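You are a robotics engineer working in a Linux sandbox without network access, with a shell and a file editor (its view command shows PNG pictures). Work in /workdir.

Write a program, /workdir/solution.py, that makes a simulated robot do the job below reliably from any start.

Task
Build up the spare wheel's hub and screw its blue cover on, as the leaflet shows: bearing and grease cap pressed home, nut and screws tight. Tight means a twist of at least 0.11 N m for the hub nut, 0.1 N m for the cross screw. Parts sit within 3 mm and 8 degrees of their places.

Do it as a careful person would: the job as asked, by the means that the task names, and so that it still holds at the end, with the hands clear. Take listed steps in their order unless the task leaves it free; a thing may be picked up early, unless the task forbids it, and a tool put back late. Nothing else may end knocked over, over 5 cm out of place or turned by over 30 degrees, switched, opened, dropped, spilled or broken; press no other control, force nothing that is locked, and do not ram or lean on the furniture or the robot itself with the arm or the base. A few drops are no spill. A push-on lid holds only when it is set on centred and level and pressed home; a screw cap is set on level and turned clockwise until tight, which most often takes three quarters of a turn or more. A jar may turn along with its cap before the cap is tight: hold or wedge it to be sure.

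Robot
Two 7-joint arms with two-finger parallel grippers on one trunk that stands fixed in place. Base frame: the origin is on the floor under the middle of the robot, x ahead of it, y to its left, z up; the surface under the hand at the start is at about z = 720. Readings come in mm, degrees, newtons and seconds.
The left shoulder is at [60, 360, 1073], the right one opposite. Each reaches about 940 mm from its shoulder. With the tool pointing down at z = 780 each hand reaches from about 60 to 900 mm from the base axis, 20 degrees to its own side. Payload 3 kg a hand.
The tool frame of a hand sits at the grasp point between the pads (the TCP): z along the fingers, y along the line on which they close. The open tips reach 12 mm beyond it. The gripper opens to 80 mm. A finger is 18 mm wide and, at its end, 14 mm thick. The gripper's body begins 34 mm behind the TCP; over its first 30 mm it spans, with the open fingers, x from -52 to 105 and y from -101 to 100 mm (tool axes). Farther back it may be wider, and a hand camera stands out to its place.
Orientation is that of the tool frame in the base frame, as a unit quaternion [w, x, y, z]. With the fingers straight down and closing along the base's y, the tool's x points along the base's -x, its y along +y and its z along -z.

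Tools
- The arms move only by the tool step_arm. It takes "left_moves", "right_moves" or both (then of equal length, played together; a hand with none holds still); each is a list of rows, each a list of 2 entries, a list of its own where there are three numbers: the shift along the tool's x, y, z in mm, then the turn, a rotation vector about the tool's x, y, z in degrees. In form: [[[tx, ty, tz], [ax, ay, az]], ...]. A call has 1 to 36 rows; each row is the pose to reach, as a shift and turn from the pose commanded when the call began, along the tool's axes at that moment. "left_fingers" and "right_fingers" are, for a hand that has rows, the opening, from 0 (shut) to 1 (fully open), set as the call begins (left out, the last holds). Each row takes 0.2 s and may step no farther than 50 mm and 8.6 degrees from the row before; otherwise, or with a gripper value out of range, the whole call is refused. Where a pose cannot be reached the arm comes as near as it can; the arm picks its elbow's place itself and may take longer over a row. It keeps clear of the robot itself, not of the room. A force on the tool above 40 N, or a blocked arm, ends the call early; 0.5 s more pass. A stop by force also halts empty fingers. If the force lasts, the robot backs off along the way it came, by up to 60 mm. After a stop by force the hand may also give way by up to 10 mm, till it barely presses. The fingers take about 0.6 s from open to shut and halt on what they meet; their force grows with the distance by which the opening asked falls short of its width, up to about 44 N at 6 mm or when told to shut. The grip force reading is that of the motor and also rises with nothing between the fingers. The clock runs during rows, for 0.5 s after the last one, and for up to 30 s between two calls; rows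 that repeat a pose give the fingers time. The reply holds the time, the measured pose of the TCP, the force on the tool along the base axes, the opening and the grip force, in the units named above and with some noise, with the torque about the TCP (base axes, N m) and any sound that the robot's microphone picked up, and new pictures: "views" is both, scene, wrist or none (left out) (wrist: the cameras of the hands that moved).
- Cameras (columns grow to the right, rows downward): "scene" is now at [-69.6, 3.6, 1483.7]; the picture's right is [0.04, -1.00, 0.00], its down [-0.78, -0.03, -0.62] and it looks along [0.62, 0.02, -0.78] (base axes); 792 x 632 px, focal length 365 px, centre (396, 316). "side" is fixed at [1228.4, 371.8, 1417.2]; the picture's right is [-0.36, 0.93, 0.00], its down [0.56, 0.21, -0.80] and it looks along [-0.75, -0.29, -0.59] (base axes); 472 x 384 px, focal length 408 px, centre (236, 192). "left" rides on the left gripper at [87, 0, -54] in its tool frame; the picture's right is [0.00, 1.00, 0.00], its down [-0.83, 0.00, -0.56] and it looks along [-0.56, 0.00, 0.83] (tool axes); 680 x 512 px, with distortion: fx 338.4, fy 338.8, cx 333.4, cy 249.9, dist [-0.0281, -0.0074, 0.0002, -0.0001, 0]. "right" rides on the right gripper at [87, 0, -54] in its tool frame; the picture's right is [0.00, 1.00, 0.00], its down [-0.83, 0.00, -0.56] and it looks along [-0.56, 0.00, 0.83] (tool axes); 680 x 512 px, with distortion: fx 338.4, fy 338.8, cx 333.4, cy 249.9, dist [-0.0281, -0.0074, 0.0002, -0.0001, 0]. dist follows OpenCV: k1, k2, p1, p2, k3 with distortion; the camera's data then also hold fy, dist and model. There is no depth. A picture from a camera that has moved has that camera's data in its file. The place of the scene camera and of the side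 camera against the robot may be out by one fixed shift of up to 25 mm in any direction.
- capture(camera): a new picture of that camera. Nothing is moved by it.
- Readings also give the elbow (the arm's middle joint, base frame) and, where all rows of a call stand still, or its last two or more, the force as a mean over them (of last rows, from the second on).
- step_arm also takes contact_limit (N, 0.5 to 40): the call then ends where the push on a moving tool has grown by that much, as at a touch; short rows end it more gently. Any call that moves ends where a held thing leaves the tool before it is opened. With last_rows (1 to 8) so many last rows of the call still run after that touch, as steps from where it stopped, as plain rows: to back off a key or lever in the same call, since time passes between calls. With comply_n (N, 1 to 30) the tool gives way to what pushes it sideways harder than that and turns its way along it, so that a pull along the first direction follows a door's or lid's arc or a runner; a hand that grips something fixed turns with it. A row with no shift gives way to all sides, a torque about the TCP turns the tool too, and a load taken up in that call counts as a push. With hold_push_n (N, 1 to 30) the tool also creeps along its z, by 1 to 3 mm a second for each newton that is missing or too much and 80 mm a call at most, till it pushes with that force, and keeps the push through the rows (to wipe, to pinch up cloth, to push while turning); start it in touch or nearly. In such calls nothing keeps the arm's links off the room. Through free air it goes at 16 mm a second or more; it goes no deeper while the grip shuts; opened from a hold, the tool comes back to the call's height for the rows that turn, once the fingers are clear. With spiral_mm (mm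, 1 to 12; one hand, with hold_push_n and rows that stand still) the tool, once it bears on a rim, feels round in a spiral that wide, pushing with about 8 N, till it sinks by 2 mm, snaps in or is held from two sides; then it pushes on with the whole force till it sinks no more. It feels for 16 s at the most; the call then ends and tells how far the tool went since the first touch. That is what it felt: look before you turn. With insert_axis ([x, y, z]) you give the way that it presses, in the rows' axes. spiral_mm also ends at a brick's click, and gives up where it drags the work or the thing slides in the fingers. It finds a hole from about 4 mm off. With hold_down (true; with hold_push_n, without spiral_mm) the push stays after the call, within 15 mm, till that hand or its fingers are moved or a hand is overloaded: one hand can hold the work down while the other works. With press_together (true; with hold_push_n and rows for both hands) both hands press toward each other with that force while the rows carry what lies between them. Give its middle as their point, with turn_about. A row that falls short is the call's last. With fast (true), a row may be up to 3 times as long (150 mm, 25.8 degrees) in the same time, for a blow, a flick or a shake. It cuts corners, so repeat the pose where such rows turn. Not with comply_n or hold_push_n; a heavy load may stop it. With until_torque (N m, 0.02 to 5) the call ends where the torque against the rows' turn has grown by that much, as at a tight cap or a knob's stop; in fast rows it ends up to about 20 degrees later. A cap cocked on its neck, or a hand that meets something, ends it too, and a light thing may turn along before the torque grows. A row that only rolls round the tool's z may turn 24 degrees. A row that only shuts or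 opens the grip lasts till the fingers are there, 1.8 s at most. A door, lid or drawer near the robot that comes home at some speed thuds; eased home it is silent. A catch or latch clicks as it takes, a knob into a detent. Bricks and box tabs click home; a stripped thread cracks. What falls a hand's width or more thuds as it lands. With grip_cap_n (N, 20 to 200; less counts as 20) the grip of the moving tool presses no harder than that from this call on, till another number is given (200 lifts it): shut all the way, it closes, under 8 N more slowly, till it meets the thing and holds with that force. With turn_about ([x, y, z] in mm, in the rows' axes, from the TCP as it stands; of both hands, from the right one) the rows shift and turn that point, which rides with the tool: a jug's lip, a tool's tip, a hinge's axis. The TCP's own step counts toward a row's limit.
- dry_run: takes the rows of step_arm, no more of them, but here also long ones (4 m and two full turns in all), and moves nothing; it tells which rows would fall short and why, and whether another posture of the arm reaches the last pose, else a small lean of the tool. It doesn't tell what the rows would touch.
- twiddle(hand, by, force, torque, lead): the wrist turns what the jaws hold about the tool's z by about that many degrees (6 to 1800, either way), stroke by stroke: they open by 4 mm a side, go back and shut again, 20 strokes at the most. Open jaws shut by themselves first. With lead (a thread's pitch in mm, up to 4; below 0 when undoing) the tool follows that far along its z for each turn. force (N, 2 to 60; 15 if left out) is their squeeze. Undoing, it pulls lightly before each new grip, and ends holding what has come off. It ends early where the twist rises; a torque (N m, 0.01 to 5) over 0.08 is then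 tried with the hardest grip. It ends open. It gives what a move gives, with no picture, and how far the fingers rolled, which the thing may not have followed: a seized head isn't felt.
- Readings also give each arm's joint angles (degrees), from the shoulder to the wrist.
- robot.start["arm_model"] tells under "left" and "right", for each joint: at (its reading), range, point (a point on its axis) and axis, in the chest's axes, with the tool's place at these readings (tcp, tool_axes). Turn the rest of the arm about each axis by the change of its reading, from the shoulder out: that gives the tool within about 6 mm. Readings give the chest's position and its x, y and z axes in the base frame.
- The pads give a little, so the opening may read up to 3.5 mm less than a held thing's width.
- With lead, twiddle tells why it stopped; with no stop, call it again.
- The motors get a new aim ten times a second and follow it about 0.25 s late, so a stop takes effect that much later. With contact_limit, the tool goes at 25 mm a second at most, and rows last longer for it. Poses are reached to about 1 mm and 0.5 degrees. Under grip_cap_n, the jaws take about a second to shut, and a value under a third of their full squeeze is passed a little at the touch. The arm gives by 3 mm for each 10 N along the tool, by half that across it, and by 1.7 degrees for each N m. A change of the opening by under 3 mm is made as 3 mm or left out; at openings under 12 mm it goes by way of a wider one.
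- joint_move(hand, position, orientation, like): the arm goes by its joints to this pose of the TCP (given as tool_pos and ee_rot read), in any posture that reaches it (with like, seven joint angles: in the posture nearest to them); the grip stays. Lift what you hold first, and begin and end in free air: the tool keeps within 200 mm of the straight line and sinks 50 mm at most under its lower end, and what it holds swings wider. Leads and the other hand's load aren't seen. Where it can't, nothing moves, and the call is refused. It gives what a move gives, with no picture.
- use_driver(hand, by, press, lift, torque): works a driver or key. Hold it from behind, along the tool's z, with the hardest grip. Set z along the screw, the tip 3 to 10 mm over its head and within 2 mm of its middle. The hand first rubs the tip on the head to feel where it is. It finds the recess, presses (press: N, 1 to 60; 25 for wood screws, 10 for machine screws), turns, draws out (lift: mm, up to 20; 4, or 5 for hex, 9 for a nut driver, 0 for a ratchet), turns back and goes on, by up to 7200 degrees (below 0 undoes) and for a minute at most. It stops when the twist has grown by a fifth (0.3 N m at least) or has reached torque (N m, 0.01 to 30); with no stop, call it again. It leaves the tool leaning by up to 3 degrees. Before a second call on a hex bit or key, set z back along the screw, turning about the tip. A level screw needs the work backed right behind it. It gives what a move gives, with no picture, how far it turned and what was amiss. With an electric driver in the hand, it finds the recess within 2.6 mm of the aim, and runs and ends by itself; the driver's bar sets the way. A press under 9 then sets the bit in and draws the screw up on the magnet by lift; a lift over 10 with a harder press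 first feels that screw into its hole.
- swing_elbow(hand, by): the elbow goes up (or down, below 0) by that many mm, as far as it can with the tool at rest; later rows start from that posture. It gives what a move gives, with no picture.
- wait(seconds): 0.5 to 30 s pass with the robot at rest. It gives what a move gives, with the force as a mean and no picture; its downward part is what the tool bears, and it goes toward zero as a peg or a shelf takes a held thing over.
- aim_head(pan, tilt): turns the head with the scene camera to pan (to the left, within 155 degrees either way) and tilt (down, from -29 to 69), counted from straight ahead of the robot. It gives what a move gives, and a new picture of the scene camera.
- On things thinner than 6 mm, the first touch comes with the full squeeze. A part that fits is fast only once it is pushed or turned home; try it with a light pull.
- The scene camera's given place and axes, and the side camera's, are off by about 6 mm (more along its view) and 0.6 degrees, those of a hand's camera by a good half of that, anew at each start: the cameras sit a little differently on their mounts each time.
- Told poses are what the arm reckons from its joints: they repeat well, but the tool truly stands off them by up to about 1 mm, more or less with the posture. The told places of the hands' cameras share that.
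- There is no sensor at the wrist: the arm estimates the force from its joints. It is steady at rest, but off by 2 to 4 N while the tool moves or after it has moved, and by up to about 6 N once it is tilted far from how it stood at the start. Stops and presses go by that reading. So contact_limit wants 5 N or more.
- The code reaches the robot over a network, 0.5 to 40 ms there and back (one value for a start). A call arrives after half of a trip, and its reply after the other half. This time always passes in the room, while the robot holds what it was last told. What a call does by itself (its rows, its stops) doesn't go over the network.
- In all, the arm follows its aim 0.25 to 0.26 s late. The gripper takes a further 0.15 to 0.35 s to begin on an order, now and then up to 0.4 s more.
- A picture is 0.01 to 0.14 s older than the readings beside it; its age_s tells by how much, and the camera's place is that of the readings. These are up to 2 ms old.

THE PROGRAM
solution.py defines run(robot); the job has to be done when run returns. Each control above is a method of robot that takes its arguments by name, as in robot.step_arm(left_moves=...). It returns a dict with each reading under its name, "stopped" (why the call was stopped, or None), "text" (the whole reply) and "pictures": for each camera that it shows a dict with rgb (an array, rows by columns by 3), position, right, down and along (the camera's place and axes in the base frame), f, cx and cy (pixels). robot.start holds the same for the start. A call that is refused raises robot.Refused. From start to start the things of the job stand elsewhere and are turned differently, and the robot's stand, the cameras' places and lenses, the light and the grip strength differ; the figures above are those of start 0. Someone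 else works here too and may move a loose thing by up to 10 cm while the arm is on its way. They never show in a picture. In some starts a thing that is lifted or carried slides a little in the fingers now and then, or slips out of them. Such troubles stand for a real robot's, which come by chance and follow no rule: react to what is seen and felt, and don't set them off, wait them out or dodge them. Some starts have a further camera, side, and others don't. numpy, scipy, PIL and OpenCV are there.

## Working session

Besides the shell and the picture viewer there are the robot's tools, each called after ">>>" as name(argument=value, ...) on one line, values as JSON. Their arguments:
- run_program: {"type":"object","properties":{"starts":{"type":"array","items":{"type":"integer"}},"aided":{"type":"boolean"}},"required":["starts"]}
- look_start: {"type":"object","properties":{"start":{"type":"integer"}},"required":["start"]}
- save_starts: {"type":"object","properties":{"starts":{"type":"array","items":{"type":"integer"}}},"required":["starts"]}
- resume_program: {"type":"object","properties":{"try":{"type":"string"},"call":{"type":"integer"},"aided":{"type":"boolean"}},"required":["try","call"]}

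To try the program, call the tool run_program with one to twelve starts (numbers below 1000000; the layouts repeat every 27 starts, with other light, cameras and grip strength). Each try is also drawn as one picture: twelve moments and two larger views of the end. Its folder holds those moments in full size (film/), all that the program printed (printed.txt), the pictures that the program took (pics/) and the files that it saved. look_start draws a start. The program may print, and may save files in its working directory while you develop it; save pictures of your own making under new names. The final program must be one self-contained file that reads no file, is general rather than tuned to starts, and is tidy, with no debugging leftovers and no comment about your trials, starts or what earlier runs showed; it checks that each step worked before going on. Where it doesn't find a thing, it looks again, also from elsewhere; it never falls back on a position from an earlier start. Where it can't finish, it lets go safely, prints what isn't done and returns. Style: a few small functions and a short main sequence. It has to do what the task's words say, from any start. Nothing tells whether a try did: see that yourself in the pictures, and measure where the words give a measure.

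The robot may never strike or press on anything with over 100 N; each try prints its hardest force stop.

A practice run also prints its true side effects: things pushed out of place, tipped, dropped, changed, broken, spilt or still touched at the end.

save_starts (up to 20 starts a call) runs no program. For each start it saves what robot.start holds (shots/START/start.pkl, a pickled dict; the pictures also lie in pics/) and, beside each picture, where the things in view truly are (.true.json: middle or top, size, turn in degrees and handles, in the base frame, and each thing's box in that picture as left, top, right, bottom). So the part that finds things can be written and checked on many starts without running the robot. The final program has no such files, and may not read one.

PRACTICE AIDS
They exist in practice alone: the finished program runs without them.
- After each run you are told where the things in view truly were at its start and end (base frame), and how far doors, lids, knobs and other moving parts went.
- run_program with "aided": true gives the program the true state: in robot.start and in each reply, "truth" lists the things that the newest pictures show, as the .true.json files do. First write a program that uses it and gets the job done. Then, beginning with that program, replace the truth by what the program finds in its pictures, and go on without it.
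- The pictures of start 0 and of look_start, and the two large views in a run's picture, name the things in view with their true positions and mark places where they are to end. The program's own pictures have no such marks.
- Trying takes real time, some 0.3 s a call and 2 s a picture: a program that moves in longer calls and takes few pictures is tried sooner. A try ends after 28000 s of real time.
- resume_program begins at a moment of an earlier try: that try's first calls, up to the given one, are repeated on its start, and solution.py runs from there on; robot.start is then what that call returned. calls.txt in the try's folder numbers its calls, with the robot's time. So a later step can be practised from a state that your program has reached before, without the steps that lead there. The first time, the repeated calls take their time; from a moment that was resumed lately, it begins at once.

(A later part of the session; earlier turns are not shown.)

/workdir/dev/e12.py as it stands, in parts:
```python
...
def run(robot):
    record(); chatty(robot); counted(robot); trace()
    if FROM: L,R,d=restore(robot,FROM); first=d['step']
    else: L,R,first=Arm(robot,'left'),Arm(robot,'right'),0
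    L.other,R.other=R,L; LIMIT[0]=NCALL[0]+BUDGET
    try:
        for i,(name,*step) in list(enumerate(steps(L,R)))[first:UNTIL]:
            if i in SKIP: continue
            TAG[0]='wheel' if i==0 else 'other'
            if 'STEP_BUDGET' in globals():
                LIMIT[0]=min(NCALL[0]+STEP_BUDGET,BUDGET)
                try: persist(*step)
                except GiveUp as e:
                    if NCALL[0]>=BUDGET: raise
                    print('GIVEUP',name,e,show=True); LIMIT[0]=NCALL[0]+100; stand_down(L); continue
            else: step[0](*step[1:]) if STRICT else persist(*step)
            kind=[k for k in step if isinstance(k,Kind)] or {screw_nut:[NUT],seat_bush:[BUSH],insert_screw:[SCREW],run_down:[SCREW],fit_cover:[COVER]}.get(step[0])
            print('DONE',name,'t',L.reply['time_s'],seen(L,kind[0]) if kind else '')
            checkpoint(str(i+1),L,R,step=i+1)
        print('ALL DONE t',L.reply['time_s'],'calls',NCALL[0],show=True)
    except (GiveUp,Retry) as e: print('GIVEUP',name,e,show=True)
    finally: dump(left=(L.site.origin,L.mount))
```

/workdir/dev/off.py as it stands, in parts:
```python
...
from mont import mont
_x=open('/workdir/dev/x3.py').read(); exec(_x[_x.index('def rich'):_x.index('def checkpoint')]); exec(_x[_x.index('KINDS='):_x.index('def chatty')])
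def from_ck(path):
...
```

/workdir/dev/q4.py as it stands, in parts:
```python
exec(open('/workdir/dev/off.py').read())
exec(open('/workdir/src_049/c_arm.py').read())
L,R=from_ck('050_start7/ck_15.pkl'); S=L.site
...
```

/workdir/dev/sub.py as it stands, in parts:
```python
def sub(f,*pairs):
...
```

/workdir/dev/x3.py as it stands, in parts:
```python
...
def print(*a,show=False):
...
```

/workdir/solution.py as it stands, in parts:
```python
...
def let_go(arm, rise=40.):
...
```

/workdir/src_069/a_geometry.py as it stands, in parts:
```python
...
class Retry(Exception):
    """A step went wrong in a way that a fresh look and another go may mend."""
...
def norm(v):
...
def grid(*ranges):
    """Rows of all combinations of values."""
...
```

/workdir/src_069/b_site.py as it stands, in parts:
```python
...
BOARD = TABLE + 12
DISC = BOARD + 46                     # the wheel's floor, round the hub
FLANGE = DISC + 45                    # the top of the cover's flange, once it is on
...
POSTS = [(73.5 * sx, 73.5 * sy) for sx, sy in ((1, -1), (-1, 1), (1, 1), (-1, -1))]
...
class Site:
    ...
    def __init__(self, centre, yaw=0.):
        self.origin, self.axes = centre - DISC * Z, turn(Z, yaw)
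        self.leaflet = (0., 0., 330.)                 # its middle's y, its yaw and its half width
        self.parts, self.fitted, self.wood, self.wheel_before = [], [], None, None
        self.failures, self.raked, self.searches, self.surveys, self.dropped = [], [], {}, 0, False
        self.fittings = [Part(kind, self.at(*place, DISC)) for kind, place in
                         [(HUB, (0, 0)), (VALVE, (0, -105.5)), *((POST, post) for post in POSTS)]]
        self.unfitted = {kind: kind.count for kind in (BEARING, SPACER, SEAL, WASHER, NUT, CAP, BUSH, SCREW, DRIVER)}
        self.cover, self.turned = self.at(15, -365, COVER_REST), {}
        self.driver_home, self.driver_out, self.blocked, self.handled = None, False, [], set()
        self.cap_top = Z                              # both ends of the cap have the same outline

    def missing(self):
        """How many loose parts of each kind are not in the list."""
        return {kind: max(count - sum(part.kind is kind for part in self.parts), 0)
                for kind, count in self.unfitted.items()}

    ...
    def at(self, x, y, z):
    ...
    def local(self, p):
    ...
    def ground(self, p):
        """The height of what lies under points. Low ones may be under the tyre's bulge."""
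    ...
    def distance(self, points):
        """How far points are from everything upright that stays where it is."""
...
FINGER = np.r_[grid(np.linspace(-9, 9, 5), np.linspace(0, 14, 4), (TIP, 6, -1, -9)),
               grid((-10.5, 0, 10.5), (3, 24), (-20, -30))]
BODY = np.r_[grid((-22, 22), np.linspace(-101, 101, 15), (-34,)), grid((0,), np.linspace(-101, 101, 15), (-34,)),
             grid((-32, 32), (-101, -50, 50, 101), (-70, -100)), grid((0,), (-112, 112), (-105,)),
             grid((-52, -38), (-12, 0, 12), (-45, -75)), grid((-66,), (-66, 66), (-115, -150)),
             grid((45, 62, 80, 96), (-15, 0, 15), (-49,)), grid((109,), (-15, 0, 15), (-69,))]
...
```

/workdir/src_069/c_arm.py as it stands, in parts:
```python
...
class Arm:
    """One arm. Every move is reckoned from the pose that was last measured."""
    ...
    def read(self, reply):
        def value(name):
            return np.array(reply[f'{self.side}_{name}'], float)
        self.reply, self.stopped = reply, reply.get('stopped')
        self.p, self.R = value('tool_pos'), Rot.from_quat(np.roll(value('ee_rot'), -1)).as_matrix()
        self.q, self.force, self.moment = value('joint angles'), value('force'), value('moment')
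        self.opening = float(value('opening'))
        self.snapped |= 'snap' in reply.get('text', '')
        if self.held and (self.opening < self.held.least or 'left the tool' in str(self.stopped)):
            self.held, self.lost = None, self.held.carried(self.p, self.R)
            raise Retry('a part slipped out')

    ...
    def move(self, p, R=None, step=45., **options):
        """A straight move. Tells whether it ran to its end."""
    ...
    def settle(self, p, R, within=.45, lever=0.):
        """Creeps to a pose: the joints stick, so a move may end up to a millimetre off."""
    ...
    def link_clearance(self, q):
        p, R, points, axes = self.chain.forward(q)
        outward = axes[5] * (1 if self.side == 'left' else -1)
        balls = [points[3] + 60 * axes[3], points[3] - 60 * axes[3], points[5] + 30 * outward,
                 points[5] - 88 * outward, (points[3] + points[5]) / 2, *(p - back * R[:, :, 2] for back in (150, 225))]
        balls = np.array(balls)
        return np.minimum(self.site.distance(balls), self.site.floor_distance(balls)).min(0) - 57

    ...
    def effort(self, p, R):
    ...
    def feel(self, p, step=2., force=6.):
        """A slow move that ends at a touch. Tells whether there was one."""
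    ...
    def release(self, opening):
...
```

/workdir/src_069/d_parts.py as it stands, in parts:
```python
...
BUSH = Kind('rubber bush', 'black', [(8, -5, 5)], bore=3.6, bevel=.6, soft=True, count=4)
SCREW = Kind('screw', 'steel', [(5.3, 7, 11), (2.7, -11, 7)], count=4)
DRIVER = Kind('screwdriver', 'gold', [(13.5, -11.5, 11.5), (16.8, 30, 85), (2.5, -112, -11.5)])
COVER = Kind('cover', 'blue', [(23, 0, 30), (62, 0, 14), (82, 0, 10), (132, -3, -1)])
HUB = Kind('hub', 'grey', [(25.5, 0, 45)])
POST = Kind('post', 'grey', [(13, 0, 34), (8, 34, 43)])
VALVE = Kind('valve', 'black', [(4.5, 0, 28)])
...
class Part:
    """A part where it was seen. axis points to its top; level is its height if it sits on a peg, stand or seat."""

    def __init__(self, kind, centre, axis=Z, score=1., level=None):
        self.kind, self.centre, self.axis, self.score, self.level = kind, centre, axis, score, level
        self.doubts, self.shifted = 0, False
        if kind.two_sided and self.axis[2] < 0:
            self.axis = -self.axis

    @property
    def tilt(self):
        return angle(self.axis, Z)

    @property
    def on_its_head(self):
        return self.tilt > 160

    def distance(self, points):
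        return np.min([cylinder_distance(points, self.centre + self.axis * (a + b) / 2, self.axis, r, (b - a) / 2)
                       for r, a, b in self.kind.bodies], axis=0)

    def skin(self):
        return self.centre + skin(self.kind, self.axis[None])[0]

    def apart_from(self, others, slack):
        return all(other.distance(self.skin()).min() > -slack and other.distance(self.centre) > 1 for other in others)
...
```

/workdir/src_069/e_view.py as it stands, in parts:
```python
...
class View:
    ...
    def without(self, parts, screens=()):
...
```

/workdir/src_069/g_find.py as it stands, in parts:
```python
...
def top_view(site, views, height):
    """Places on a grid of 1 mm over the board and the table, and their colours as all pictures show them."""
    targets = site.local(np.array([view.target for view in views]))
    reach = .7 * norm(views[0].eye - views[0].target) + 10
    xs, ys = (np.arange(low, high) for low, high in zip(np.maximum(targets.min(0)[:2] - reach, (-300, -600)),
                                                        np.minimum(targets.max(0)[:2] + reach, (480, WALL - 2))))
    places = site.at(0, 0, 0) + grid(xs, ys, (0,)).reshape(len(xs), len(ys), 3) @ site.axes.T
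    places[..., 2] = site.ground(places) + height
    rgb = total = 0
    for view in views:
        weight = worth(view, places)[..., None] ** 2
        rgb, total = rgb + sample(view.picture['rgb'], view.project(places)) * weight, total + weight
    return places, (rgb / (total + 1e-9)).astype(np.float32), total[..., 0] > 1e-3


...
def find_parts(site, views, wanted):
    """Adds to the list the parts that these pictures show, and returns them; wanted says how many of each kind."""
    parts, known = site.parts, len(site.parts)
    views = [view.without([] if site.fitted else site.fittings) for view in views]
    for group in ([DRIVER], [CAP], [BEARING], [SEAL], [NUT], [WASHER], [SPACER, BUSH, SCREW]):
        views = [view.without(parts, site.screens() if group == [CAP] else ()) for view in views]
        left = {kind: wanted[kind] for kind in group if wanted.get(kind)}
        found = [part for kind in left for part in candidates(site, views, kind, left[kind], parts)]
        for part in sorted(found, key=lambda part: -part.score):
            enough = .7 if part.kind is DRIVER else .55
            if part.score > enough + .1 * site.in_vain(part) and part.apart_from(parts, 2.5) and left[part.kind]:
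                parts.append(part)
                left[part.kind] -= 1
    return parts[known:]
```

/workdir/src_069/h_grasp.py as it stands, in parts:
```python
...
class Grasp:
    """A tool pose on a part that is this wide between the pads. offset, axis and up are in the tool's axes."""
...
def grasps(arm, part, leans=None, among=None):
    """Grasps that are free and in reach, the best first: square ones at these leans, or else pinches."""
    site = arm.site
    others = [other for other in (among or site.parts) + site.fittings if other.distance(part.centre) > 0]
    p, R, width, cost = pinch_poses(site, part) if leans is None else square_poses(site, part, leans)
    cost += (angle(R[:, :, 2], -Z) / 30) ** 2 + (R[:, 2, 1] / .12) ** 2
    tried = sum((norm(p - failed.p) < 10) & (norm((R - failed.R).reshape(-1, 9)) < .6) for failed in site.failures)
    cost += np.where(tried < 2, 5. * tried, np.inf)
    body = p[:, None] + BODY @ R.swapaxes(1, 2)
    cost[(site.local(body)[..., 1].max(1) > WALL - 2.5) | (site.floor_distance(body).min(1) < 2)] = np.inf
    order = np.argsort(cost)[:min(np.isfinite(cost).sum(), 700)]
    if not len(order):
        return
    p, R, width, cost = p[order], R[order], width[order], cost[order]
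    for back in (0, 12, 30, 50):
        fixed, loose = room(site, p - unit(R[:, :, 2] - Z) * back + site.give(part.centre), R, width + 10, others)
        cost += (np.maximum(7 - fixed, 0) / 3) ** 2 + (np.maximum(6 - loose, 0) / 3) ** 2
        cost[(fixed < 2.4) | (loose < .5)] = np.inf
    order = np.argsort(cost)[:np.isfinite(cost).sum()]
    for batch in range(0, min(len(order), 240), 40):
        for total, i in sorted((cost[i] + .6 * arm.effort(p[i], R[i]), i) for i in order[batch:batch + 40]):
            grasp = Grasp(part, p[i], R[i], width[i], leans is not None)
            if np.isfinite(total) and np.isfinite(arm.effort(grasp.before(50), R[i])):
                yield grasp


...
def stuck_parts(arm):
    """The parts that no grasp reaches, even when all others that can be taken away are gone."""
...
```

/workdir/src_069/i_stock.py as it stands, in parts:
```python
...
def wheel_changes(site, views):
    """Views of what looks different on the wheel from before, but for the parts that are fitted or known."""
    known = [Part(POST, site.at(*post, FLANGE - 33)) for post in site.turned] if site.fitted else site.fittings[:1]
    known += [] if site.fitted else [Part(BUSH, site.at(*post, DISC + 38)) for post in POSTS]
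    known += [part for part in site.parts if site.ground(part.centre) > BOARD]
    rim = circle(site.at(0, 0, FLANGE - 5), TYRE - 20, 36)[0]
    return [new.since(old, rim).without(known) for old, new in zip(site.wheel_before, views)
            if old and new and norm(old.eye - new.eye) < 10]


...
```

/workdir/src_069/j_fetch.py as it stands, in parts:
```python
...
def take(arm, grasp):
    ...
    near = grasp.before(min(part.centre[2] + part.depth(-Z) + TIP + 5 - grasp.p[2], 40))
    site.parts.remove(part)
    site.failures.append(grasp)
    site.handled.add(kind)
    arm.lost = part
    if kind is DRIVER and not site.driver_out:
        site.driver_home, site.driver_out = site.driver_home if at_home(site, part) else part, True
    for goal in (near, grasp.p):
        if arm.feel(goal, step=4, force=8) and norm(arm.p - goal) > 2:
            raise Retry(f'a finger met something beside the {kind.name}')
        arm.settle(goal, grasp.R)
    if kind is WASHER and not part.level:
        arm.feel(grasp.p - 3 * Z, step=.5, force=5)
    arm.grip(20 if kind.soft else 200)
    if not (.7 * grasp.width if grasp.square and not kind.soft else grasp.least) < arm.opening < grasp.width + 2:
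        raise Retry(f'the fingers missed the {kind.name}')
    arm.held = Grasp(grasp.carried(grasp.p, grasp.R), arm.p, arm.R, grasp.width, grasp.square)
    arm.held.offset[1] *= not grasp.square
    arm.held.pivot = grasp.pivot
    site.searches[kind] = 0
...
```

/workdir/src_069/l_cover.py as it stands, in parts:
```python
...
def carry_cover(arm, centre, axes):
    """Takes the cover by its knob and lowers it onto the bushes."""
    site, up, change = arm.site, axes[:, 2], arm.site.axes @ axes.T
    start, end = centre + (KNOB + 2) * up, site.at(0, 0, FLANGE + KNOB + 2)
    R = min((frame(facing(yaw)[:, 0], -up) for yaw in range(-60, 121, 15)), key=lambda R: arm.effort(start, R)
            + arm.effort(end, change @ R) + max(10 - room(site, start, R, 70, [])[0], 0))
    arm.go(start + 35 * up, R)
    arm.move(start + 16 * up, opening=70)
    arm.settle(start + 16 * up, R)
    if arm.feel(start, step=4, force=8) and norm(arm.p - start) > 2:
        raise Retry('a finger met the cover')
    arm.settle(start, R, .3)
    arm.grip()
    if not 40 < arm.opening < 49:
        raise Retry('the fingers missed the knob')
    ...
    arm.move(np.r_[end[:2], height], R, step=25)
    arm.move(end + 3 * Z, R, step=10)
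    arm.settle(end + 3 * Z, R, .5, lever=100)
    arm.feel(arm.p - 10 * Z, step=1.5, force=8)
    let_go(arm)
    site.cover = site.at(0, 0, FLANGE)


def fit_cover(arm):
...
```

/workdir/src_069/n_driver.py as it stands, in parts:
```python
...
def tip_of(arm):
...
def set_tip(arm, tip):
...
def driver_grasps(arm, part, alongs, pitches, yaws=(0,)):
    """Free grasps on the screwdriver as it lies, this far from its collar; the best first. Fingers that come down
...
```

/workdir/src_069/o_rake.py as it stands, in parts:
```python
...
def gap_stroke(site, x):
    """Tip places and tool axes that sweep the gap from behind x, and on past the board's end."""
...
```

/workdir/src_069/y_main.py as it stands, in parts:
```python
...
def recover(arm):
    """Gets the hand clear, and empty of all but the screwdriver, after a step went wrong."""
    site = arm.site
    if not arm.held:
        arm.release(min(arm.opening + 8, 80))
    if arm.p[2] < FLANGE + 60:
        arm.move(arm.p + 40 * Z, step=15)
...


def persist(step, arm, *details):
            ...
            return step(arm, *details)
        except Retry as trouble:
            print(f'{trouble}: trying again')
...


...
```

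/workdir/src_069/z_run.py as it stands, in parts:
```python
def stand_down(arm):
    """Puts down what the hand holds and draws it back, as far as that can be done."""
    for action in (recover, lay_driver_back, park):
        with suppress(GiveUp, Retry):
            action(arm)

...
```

```bash
cd /workdir; sed -n 60,112p src/e_view.py; cat dev/q43.py; cat dev/q31.py | head -30
```

```text
    def without(self, parts, screens=()):
        view = copy.copy(self)
        view.free = self.free.copy()
        for points in [part.skin() for part in parts] + [*screens]:
            view.hide(points[angle(points - self.eye, self.axes[2]) < 70], 2)
        return view

    def blueness(self):
        """The same view, with edges only where blue ends."""
        view = copy.copy(self)
        view.maps, view.log = {}, .6 * (self.log[..., 2:] - self.log[..., :1]).repeat(3, 2)
        return view

    def since(self, old, rim):
        """The same view within a level rim, with a map of what differs from an older one from the same place."""
        before, now = (np.c_[px.real, px.imag] for px in (old.project(rim), self.project(rim)))
        warp, size, box = cv2.findHomography(before, now)[0], self.free.shape[::-1], np.ones((3, 3))
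        view, within = copy.copy(self), cv2.fillPoly(np.zeros_like(self.free), [now.astype(np.int32)], 1)
        view.free = cv2.erode(within * self.free * cv2.warpPerspective(old.free, warp, size), box)
        usual = cv2.warpPerspective(old.log, warp, size)
        usual += backdrop(self.log - usual, [np.dstack([view.free] * 3).astype(np.float32)], 35)
        change = norm(self.log - self.log.clip(cv2.erode(usual, box), cv2.dilate(usual, box)))
        view.change = cv2.morphologyEx(ramp(change, .05, .4), cv2.MORPH_OPEN, box)
        view.log, view.maps = .6 * self.log, {}
        return view

    def shows(self, points):
        return sample(self.free, self.project(points))

    def lookup(self, key, make, px):
        """Values at pixels of a map that runs from about -1 to 1. It is made when first needed, and kept in bytes."""
        if key not in self.maps:
            self.maps[key] = (make() * 100 + 128.5).clip(0, 255).astype(np.uint8)
        return (sample(self.maps[key], px) - np.float32(128)) / 100

    def edge_field(self, blur):
        """At each pixel, the doubled direction across the edge there, of length 1 for a clear edge."""
        gx, gy = (cv2.Sobel(self.log, -1, *order, scale=1 / 8) for order in ((1, 0), (0, 1)))
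        xx, xy, yy = (cv2.transform(square, np.ones((1, 3))) for square in (gx * gx, gx * gy, gy * gy))
        field = np.dstack([xx - yy, 2 * xy]) / (xx + yy + .07 ** 2)[..., None]
        if self.board is not None:
            field *= 1 - np.minimum(blurred(np.abs(cv2.Laplacian(self.board, cv2.CV_32F)), 2) * 3, 1)[..., None]
        return blurred(field, blur)

    def agreement(self, px, tangents, blur):
        """From -1 to 1: how well the picture's edges run along these tangents."""
        field, double = self.lookup(blur, lambda: self.edge_field(blur), px), tangents * tangents
        across_edge = (field[..., 0] * double.real + field[..., 1] * double.imag) / (np.abs(double) + 1e-9)
        return -across_edge * sample(self.free, px)

    def nearest_edges(self, points, tangents, reach):
        """For points on a curve: the nearest edge across it, the normal there, and a weight."""
        px = self.project(points)
exec(open('/workdir/dev/off.py').read())
def st(*a): pass
L,R=from_ck('066_start39/ck_7.pkl'); S=L.site; S.parts=[p for p in S.parts if p.kind is DRIVER]
drv=S.parts[0]; g=next(driver_grasps(L,drv,(60,),(0,))); H=Grasp(drv,g.p,g.R,33.5); H.pivot=g.pivot
def test(part):
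    S.parts=S.parts[:1]+[part]; t0=time.time(); L.held=None
    for plan in (righting_grasp,toppling_grasp,any_grasp):
        g=plan(L,part)
        if g: break
    out=g and (plan.__name__,g.square,'tipz %.1f'%(toes(g.p[None],g.R[None],np.array([g.width]))[0,:,2].min()),'w %.0f'%g.width,'lean %.0f'%angle(g.R[:,2],-Z))
    if g and plan is not righting_grasp:
        S.parts=S.parts[:1]; p,R=lying_spot(L,g); out+=('put tilt %.0f'%g.carried(p,R).tilt,'effort %.1f'%L.effort(p,R))
    if not g:
        L.held=H; set_tip(L,np.array([0,0,178.])); L.opening=33; s=freeing_stroke(L,part); out=s and [S.local(t).round().tolist() for t,R in s]
    print(part.kind.name,S.local(part.centre).round(),round(part.tilt),out,'%.1fs'%(time.time()-t0))
for a in (20,100,200,300):
    for r in (92,98):
        pa=45+90*(a//90); d=np.degrees(np.arccos((r*r+104**2-38.5**2)/(2*r*104)))*(1 if a%200 else -1); u=tilted(90,pa+d)
        test(Part(CAP,S.at(0,0,804.3)+r*u,u))
test(Part(CAP,S.at(10,50,802.5),-Z)); test(Part(CAP,S.at(0,98,798.5),Z)); test(Part(CAP,S.at(80,330,757.3),X));  test(Part(CAP,S.at(80,330,751.5),-Z)); test(Part(SCREW,S.at(80,330,743),-Z))
for c,t in (((38,93,784),0),((-32,77,787),90),((-90,63,784),0),((-48,69,784),0),((-36,100,784),0),((0,115,784),0),((-55,95,787),90),((0,35,788),0),((0,129,814),0),((100,55,784),0)):
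    test(Part(BUSH,S.at(*c),tilted(t,30)))
for k in (WASHER,BEARING,SEAL,SPACER,NUT):
    for c in ((0,50,783),(0,100,779),(40,95,779),(0,170,826)): test(Part(k,S.at(*c)+k.half*Z))
S.fitted=[Part(COVER,S.at(0,0,FLANGE))]
for c,t,h in (((-35,138,826),84,10),((-75,132,827),99,30),((-75,132,827),85,120),((-25,78,833),51,100),((-42,85,829),80,0),((-75,48,830),87,0),((0,175,830),80,0),((0,128,827),80,90),((0,50,838),70,0),((0,75,833),80,0)):
    test(Part(SCREW,S.at(*c),tilted(t,h)))
exec(open('/workdir/dev/off.py').read())
from multiprocessing import Pool
import itertools
def groups(d):
    return [list(g) for k,g in itertools.groupby(d['log'],lambda l:l['tag']) if k=='parts']
def redo(S,g):
    views=[]
    for l in g:
        v=View(l['pic'],l['mount'],l['opening']); v.target=l['p']+l['R']@(CAMERA+SIGHT*175); views.append(v)
    S.wood=wood_tint(S,views)
    seats = [(SCREW, S.at(x, y, BOARD + 11)) for x, y in STANDS] + [(WASHER, S.at(*PEG, BOARD + 11))]
    parts = [seated(S, views, kind, place) for kind, place in seats if S.unfitted[kind]]
    S.parts=[p for p in parts if p.score>.75]; find_parts(S,views,S.missing())
    T=truths(dict(log=g)); out=[]
    for p in S.parts:
        t=[t for t in T if KINDS.get(t['name']) is p.kind]; t=min(t,key=lambda t:norm(p.centre-t['centre'])) if t else None
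        e=norm((p.centre-t['centre'])[:2]) if t else 99
        if p.kind is not DRIVER and (e>2 or p.score<.8 or norm(S.local(p.centre)[:2])<245): out.append('%s(%d,%d|%d|%.2f) e%.1f/%s'%(p.kind.name.split()[-1],*S.local(p.centre)[:2],p.tilt,p.score,e,t and t['tilt']))
    return [k.name for k,n in S.missing().items() for _ in range(n)],out
def one(r):
    L,R=from_ck(r+'/ck_1.pkl'); d=load('/workdir/runs/'+r+'/data.pkl'); return r,redo(L.site,groups(d)[0][:8])
if __name__=='__main__' and len(sys.argv)>1:
    rs=[p.split('/')[-2] for a in sys.argv[1:] for p in sorted(glob.glob('/workdir/runs/%s_start*/ck_1.pkl'%a))]
    with Pool(4) as P:
        for o in P.imap(one,rs): print(*o)
```

```bash
cd /workdir; export OMP_NUM_THREADS=1 OPENBLAS_NUM_THREADS=1; python - <<'E'
exec(open('/workdir/dev/sub.py').read())
sub('b_site.py',"""        self.fittings = [Part(kind, self.at(*place, DISC)) for kind, place in
                         [(HUB, (0, 0)), (VALVE, (0, -105.5)), *((POST, post) for post in POSTS)]]
""","",
"""    def missing(self):""",'''    @property
    def fittings(self):
        """What stands up from the wheel."""
        things = [(HUB, (0, 0), DISC), (VALVE, (0, -105.5), DISC), *((POST, post, DISC) for post in POSTS)]
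        things += [(BUSH, post, DISC + 38) for post in POSTS[:BUSH.count - self.unfitted[BUSH]]]
        things += [(SCREW, post, FLANGE - 1) for post in self.turned]
        return [Part(kind, self.at(*place, z)) for kind, place, z in things]

    def missing(self):''',
"""               grid((-10.5, 0, 10.5), (3, 24), (-20, -30))]""","""               grid((-10, 0, 10), (21,), (-8,)), grid((-10.5, 0, 10.5), (3, 27), (-16, -30))]""",
"grid((-52, -38), (-12, 0, 12), (-45, -75))","grid((-52, -38), (-12, 0, 12), (-45, -60, -75))")
sub('d_parts.py',"[(13, 0, 34), (8, 34, 43)]","[(13, 0, 34)]")
sub('i_stock.py',"FLANGE - 33))","FLANGE - 27))")
sub('g_find.py',"(-300, -600)","(-228, -490)","view.without([] if site.fitted else site.fittings)","view.without([] if site.fitted else [*site.fittings, Part(COVER, site.cover)])")
sub('h_grasp.py',"""    p, R, width, cost = p[order], R[order], width[order], cost[order]
""","""    p, R, width, cost = p[order], R[order], width[order], cost[order]
    cost[site.distance(body[order]).min(1) < 1.5] = np.inf
""")
sub('j_fetch.py',"""        if arm.feel(goal, step=4, force=8) and norm(arm.p - goal) > 2:
            raise Retry(f'a finger met something beside the {kind.name}')
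        arm.settle(goal, grasp.R)
""","""        if not arm.feel(goal, step=4, force=8) or norm(arm.p - goal) < 2:
            arm.settle(goal, grasp.R)
        elif site.ground(part.centre) <= BOARD or norm(arm.p - grasp.p) > 5:
            raise Retry(f'a finger met something beside the {kind.name}')
""")
sub('c_arm.py',"[points[3] + 60 * axes[3], points[3] - 60 * axes[3],","[points[3] + 68 * axes[3], points[3] - 68 * axes[3],")
E
cat > dev/q49.py <<'E'
import sys,glob,pickle,time
for f in sorted(glob.glob(f'/workdir/{sys.argv[1]}/[a-y]*.py')): exec(compile(open(f).read(),f,'exec'))
exec(open('/workdir/dev/off.py').read().split('\n',2)[2])
for r in sorted(glob.glob('/workdir/runs/06[23]_start*/ck_2.pkl')):
    L,R=from_ck(r.split('runs/')[1]); S=L.site; out=[]
    for p in stuck_parts(L): out.append('%s(%d,%d)'%(p.kind.name.split()[-1],*S.local(p.centre)[:2]))
    nd=sum(1 for p in S.parts if p.kind is not DRIVER and p.tilt<5 and next(grasps(L,p,(0,) if p.kind is not BUSH else (-20,-10,0,10,20)),None))
    L.held=None; drv=[p for p in S.parts if p.kind is DRIVER]; ef=[]
    if drv:
        g=next(driver_grasps(L,drv[0],(60,56),(0,10,20)),None)
        if g:
            H=Grasp(drv[0],g.p,g.R,33.5); H.pivot=g.pivot; L.held=H; set_tip(L,np.array([0,0,178.])); S.parts=[]
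            for x in (-115,0,150):
                st=gap_stroke(S,x); ef.append(max(L.effort(t-Rm@tip_of(L)+u*Z,Rm) for t,Rm in st for u in (0,45)))
    print(r.split('/')[-2],S.origin[:2].round(),'direct',nd,out,np.round(ef,1),flush=True)
E
(python dev/q49.py src_069 > /tmp/a.txt 2>&1 &  python dev/q49.py src > /tmp/b.txt 2>&1; wait); paste -d'\n' /tmp/a.txt /tmp/b.txt | uniq -u | cut -c1-170; wc -l /tmp/a.txt /tmp/b.txt
```

```text
062_start8 [435.  65.] direct 8 ['screw(-12,467)'] [inf 2.6 2.6]
062_start8 [435.  65.] direct 8 ['screw(-12,467)'] [inf 2.8 2.8]
063_start35 [437.  66.] direct 8 ['screw(-12,467)'] [inf 2.4 2.4]
063_start35 [437.  66.] direct 8 ['screw(-12,467)'] [inf 2.5 2.5]
  24 /tmp/a.txt
  24 /tmp/b.txt
  48 total
```

```bash
cd /workdir; export OMP_NUM_THREADS=1 OPENBLAS_NUM_THREADS=1; cut -c1-130 /tmp/b.txt; sed -i 's/^L,R=from_ck(.066_start39.ck_7.pkl.); S=L.site;/L,R=from_ck("066_start39\/ck_7.pkl"); S=L.site; S.unfitted[BUSH]=1;/' dev/q43.py; (python dev/q43.py | sed -n 14,80p | cut -c1-150 > /tmp/c.txt & python dev/q31.py 063 | cut -c1-150 > /tmp/d.txt; wait); cat /tmp/c.txt /tmp/d.txt
```

```text
062_start10 [437. 165.] direct 10 [] [13.5  3.2  2.9]
062_start11 [487. 115.] direct 8 [] [2.4 2.4 2.4]
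062_start12 [537. 115.] direct 7 ['bush(238,462)', 'bush(237,412)'] [2.2 1.7 1.7]
062_start13 [536.  65.] direct 8 [] [2.7 1.5 1.5]
062_start14 [537.  64.] direct 9 ['screw(-6,466)'] [2.8 1.5 1.5]
062_start15 [437. 115.] direct 8 [] [inf 2.6 2.6]
062_start17 [438.  65.] direct 11 [] [inf 2.4 2.4]
062_start2 [536.  65.] direct 9 ['bush(225,468)'] [2.6 1.5 1.5]
062_start4 [537.  65.] direct 8 ['bush(136,468)', 'screw(1,466)'] [3.1 1.5 1.5]
062_start6 [438.  65.] direct 7 ['bush(190,472)', 'bush(53,475)'] [inf 2.4 2.4]
062_start8 [435.  65.] direct 8 ['screw(-12,467)'] [inf 2.8 2.8]
062_start9 [437. 116.] direct 9 ['screw(57,472)'] [inf 2.6 2.6]
063_start18 [487. 116.] direct 9 ['bush(26,473)'] [2.3 2.3 2.3]
063_start19 [437. 115.] direct 8 [] [inf 2.5 2.5]
063_start20 [538.  66.] direct 6 ['seal(234,462)', 'screw(-20,468)', 'bush(186,470)', 'bush(-52,469)'] [inf 1.5 1.5]
063_start21 [437. 166.] direct 9 ['bush(66,468)'] [13.5  3.   3. ]
063_start22 [588.  66.] direct 9 [] [1.2 1.2 1.2]
063_start23 [487. 114.] direct 9 ['screw(5,239)', 'bush(-2,469)', 'screw(59,467)'] [2.3 2.3 2.3]
063_start24 [487. 114.] direct 9 ['screw(91,474)'] [2.3 2.3 2.3]
063_start25 [487.  64.] direct 9 [] [2.1 1.9 1.9]
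063_start26 [438. 116.] direct 9 [] [inf 2.6 2.6]
063_start35 [437.  66.] direct 8 ['screw(-12,467)'] [inf 2.5 2.5]
063_start4 [537.  65.] direct 8 ['bush(137,468)', 'screw(1,466)'] [3.1 1.5 1.5]
063_start9 [437. 116.] direct 9 ['screw(57,472)'] [inf 2.6 2.6]
rubber bush [ 38.  93. 784.] 0 [[53.0, 98.0, 780.0], [-11.0, 87.0, 780.0]] 8.8s
rubber bush [-32.  77. 787.] 90 ('any_grasp', False, 'tipz 784.2', 'w 13', 'lean 5', 'put tilt 90', 'effort 0.0') 3.1s
rubber bush [-90.  63. 784.] 0 [[-105.0, 57.0, 780.0], [-89.0, 66.0, 780.0]] 5.8s
rubber bush [-48.  69. 784.] 0 ('righting_grasp', True, 'tipz 784.3', 'w 16', 'lean 0') 1.8s
rubber bush [-36. 100. 784.] 0 [[-52.0, 107.0, 780.0], [10.0, 85.0, 780.0]] 5.4s
rubber bush [ -0. 115. 784.] 0 [[-17.0, 119.0, 780.0], [47.0, 107.0, 780.0]] 4.3s
rubber bush [-55.  95. 787.] 90 [[-74.0, 93.0, 780.0], [-8.0, 93.0, 780.0]] 1.6s
rubber bush [ -0.  35. 788.] 0 ('righting_grasp', True, 'tipz 784.3', 'w 16', 'lean 0') 1.9s
rubber bush [  0. 129. 814.] 0 None 5.0s
rubber bush [100.  55. 784.] 0 [[95.0, 72.0, 780.0], [117.0, 10.0, 780.0]] 5.3s
washer [  0.  50. 784.] 0 ('righting_grasp', True, 'tipz 783.4', 'w 24', 'lean 0') 1.6s
washer [  0. 100. 780.] 0 ('righting_grasp', True, 'tipz 779.5', 'w 24', 'lean 0') 1.5s
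washer [ 40.  95. 780.] 0 [[58.0, 102.0, 780.0], [-7.0, 78.0, 780.0]] 4.9s
washer [ -0. 170. 827.] 0 ('righting_grasp', True, 'tipz 825.8', 'w 24', 'lean 0') 1.6s
bearing [  0.  50. 788.] 0 ('righting_grasp', True, 'tipz 784.3', 'w 32', 'lean 0') 2.3s
bearing [  0. 100. 784.] 0 ('righting_grasp', True, 'tipz 780.1', 'w 32', 'lean 0') 1.3s
bearing [ 40.  95. 784.] 0 [[61.0, 100.0, 780.0], [-11.0, 87.0, 780.0]] 4.8s
bearing [ -0. 170. 831.] 0 ('righting_grasp', True, 'tipz 826.7', 'w 32', 'lean 0') 1.9s
dust seal [  0.  50. 786.] 0 ('righting_grasp', True, 'tipz 784.3', 'w 34', 'lean 0') 2.1s
dust seal [  0. 100. 782.] 0 ('righting_grasp', True, 'tipz 780.1', 'w 34', 'lean 0') 1.3s
dust seal [ 40.  95. 782.] 0 [[64.0, 87.0, 780.0], [-6.0, 113.0, 780.0]] 4.9s
dust seal [ -0. 170. 830.] 0 ('righting_grasp', True, 'tipz 826.7', 'w 34', 'lean 0') 1.7s
spacer [  0.  50. 788.] 0 ('righting_grasp', True, 'tipz 784.3', 'w 20', 'lean 0') 1.9s
spacer [  0. 100. 784.] 0 ('righting_grasp', True, 'tipz 780.1', 'w 20', 'lean 0') 1.2s
spacer [ 40.  95. 784.] 0 [[30.0, 112.0, 780.0], [64.0, 54.0, 780.0]] 5.3s
spacer [ -0. 170. 831.] 0 ('righting_grasp', True, 'tipz 826.7', 'w 20', 'lean 0') 1.8s
hub nut [  0.  50. 788.] 0 ('righting_grasp', True, 'tipz 784.3', 'w 21', 'lean 0') 2.0s
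hub nut [  0. 100. 784.] 0 ('righting_grasp', True, 'tipz 780.1', 'w 21', 'lean 0') 1.4s
hub nut [ 40.  95. 784.] 0 [[59.0, 90.0, 780.0], [-8.0, 102.0, 780.0]] 5.9s
hub nut [ -0. 170. 831.] 0 ('righting_grasp', True, 'tipz 826.7', 'w 21', 'lean 0') 1.8s
screw [-35. 138. 826.] 84 ('any_grasp', False, 'tipz 825.2', 'w 23', 'lean 5', 'put tilt 84', 'effort 0.0') 3.2s
screw [-75. 132. 827.] 99 ('any_grasp', False, 'tipz 825.2', 'w 23', 'lean 5', 'put tilt 99', 'effort 0.0') 2.8s
screw [-75. 132. 827.] 85 ('any_grasp', True, 'tipz 826.7', 'w 11', 'lean 0', 'put tilt 85', 'effort 0.0') 1.7s
screw [-25.  78. 833.] 51 ('righting_grasp', True, 'tipz 833.3', 'w 11', 'lean 6') 1.1s
screw [-42.  85. 829.] 80 ('any_grasp', False, 'tipz 825.2', 'w 23', 'lean 5', 'put tilt 80', 'effort 0.0') 3.5s
screw [-75.  48. 830.] 87 ('any_grasp', False, 'tipz 825.2', 'w 18', 'lean 0', 'put tilt 87', 'effort 0.0') 2.5s
screw [  0. 175. 830.] 80 ('righting_grasp', True, 'tipz 826.7', 'w 11', 'lean 30') 0.2s
screw [ -0. 128. 827.] 80 ('righting_grasp', True, 'tipz 825.2', 'w 11', 'lean 30') 0.2s
screw [  0.  50. 838.] 70 ('righting_grasp', True, 'tipz 834.9', 'w 11', 'lean 22') 0.1s
screw [ -0.  75. 833.] 80 ('any_grasp', False, 'tipz 832.2', 'w 23', 'lean 0', 'put tilt 80', 'effort 0.0') 2.8s
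063_start18 ([], ['bush(26,473|90|0.75) e1.1/90'])
063_start19 ([], [])
063_start20 ([], ['bush(-52,469|90|0.80) e1.7/90'])
063_start21 ([], [])
063_start22 ([], [])
063_start23 ([], ['screw(5,239|80|1.25) e0.6/80'])
063_start24 ([], [])
063_start25 ([], [])
063_start26 ([], [])
063_start35 ([], [])
063_start4 ([], [])
063_start9 ([], ['cap(115,409|0|0.84) e2.0/0'])
```

```bash
cd /workdir; export OMP_NUM_THREADS=1 OPENBLAS_NUM_THREADS=1; python - <<'E'
exec(open('/workdir/dev/sub.py').read())
sub('c_arm.py',"        self.reply, self.stopped = reply, reply.get('stopped')\n","",
"""        self.q, self.force, self.moment = value('joint angles'), value('force'), value('moment')
        self.opening = float(value('opening'))
""","""        self.q, self.moment, self.opening = value('joint angles'), value('moment'), float(value('opening'))
        self.stopped = reply.get('stopped')
""")
sub('y_main.py',"    if not arm.held:\n        arm.release(min","    if not arm.held or arm.held.part.kind is COVER:\n        arm.release(min",
"except Retry as trouble","except (Retry, arm.robot.Refused) as trouble")
sub('z_run.py',"suppress(GiveUp, Retry)","suppress(GiveUp, Retry, arm.robot.Refused)")
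sub('l_cover.py',"""    let_go(arm)
    site.cover = site.at(0, 0, FLANGE)
""","""    let_go(arm)
""","""    arm.move(end + 3 * Z, R, step=10)
""","""    site.cover = site.at(0, 0, FLANGE)
    arm.move(end + 3 * Z, R, step=10)
""")
s=open('dev/x3.py').read()
if '_read=Arm.read' not in s:
    s=s.replace("STD=(","_read=Arm.read\ndef _rd(self,reply): self.reply=reply; self.force=np.array(reply[self.side+'_force']); _read(self,reply)\nArm.read=_rd\nSTD=(",1)
    open('dev/x3.py','w').write(s)
s=open('dev/e12.py').read().replace("stand_down(L); continue","recover(L); continue"); open('dev/e12.py','w').write(s)
E
dev/mk.sh src/z_run.py; python dev/names.py | grep -v "unused local"; awk 'length>120' solution.py | wc -l; python -c "
import runpy; m=runpy.run_path('solution.py'); print(m['run'])"; sed -n 112,170p src/e_view.py; cat src/f_wheel.py
```

```text
2297 solution.py
unused {'run'}
unused methods []
unread attrs set()
long [] lines 2297
0
<function run at 0x7fbea0054b80>
        px = self.project(points)
        along = self.project(points + .1 * tangents) - px
        along /= np.abs(along) + 1e-12
        steps = np.arange(-reach - 1, reach + 1.01, .5)
        line = px[:, None] + 1j * along[:, None] * steps
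        profile = sum(sample(self.log, line + along[:, None] * shift) for shift in (-1.2, 0, 1.2)) / 3
        slope, steps = norm(profile[:, 2:] - profile[:, :-2]), steps[2:-2]
        before, here, after = slope[:, :-2], slope[:, 1:-1], slope[:, 2:]
        peak = (here >= before) & (here >= after)
        best = np.arange(len(px)), (np.sqrt(here) * peak * np.exp(-.5 * (steps / reach) ** 2)).argmax(1)
        a, b, c = before[best], here[best], after[best]
        shift = steps[best[1]] + .25 * np.clip((a - c) / (a - 2 * b + c - 1e-9), -2, 2)
        inside = sample(self.free, line).min(1) > .99
        return px + 1j * along * shift, 1j * along, np.clip(b / .15, 0, 1) * peak[best] * inside


def circle(centre, radius, count, axis=Z):
    """Points on a circle and its tangents there."""
    u, v = across(axis)
    a = np.arange(count)[:, None] * 2 * np.pi / count
    return centre + radius * (u * np.cos(a) + v * np.sin(a)), v * np.cos(a) - u * np.sin(a)


def segment(first, last, count):
    return np.linspace(first, last, count), np.tile(unit(last - first), (count, 1))


def joined(curves):
    return tuple(np.concatenate(column) for column in zip(*curves))


def fit(views, model, start, spread, reaches):
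    """Lays the curves model(x, view) on the pictures' edges. Returns x and the share of them that found one."""
    x, spread = np.array(start, float), np.array(spread, float)
    for reach in reaches:
        edges, normals, weights = joined([view.nearest_edges(*model(x, view), reach) for view in views])

        def misses(y):
            px = np.concatenate([view.project(model(y, view)[0]) for view in views])
            return ((px - edges) * normals.conj()).real
        miss = misses(x)
        slopes = np.stack([(misses(x + d) - miss) / 1e-3 for d in np.eye(len(x)) * 1e-3], 1)
        change = np.zeros(len(x))
        for _ in range(6):
            w = weights / (1 + ((miss + slopes @ change) / (.2 * reach)) ** 2)
            change = np.linalg.solve(slopes.T @ (slopes * w[:, None]) + np.diag(spread ** -2),
                                     -slopes.T @ (w * miss) - (x - start) / spread ** 2)
        x = x + change
    shown = sum(view.shows(model(x, view)[0]).sum() for view in views)
    return x, ((np.abs(misses(x)) < .8) & (weights > .3)).sum() / (shown + 10)


def best_shift(view, curves, shifts, blur):
    """The shift that lays the curves best on the picture's edges, and how well."""
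    points, tangents = curves
    px = view.project(points + shifts[:, None])
    scores = view.agreement(px, view.project(points + tangents + shifts[:, None]) - px, blur).mean(1)
    return shifts[scores.argmax()], scores.max()


# ---------------------------------------------------------------- finding the wheel

RINGS = ((75.8, 0.), (123.8, 31.), (138.9, 44.7))     # radius and height of the wheel's sharp circles


def wheel_rings(centre, count=90):
    return joined([circle(centre + height * Z, radius, count) for radius, height in RINGS])


def find_wheel(view):
    """The middle of the wheel's floor in one picture, and how well it matches."""
    rings = wheel_rings(np.zeros(3), 24)
    centre, _ = best_shift(view, rings, grid(np.arange(300, 760, 4), np.arange(-120, 360, 4), (DISC,)), 1.5)
    return best_shift(view, wheel_rings(np.zeros(3)), centre + grid(*[np.arange(-6, 7)] * 2, (-4, 0, 4)), 1)


def wheel_model(x, view):
    """x: the camera's mount, the middle of the wheel's floor and its turn."""
    view.remount(x[:6])
    holes = [circle(x[6:9] + turn(Z, x[9]) @ [*post, 31.3], 2.9, 12) for post in POSTS]
    return joined([wheel_rings(x[6:9])] + holes)


def calibrate(views, centre):
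    """The camera's mount, the wheel's middle and turn from pictures of the bare wheel, and how well they fit."""
    x = np.r_[np.zeros(6), centre, 0]
    spread = np.array([3, 3, 4, .4, .4, .4, 5, 5, .1, .05])
    x, _ = fit(views, lambda y, view: tuple(part[:90] for part in wheel_model(y, view)), x, spread, (12, 12, 8))
    return fit(views, wheel_model, x, spread, (5, 4, 3, 2, 2))


def learn_site(arm, centre):
    """Looks at the bare wheel from four sides, to learn where it stands and how the hand's camera sits."""
    side = 1 if arm.side == 'left' else -1
    for attempt in range(3):
        arm.site, views = Site(centre), []
        for distance, yaw, pitch in ((270, 0, -25), (200, 30, -10), (200, -70, -15), (200, -140, 0)):
            choices = [facing(side * (yaw + 12 * attempt + change), pitch) for change in (0, 25, -25)]
            view = arm.look_at(centre + 12 * Z, distance, choices)
            if view and not views:
                centre[:2] = find_wheel(view)[0][:2]
            views += [view] if view else []
        if len(views) > 2:
            x, share = calibrate(views, centre)
            if share > .6:
                arm.mount, arm.site = x[:6], Site(x[6:9], x[9])
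                return
    raise GiveUp('the wheel could not be measured')


def find_leaflet(view):
    """The y and the yaw of the leaflet, seen from the wheel: it is lighter than what lies round it."""
    behind, y, yaw = grid((0, 15, 30), np.arange(-170., 120, 4), np.arange(-14., 15, 2)).T
    feet = find_wheel(view)[0] - DISC * Z + leaflet_foot(y, yaw) + behind[:, None] * X
    axes = turn(Z, yaw) @ turn(Y, LEAFLET_LEAN)

    def light(grow):
        corners = np.array([(0, -215 - grow, 60), (0, -215 - grow, 309 + grow)])
        corners = np.r_[corners, corners[::-1] * [1, -1, 1]]
        rim = np.concatenate([np.linspace(a, b, 16) for a, b in zip(corners, corners[1:])])
        return sample(view.log.mean(2), view.project(feet[:, None] + rim @ axes.swapaxes(1, 2)))
    contrast = np.clip(light(-6) - light(6), -.2, .6).mean(1)
    best = contrast.argmax()
    return y[best], yaw[best], 225. if contrast[best] > .2 else 330.
```

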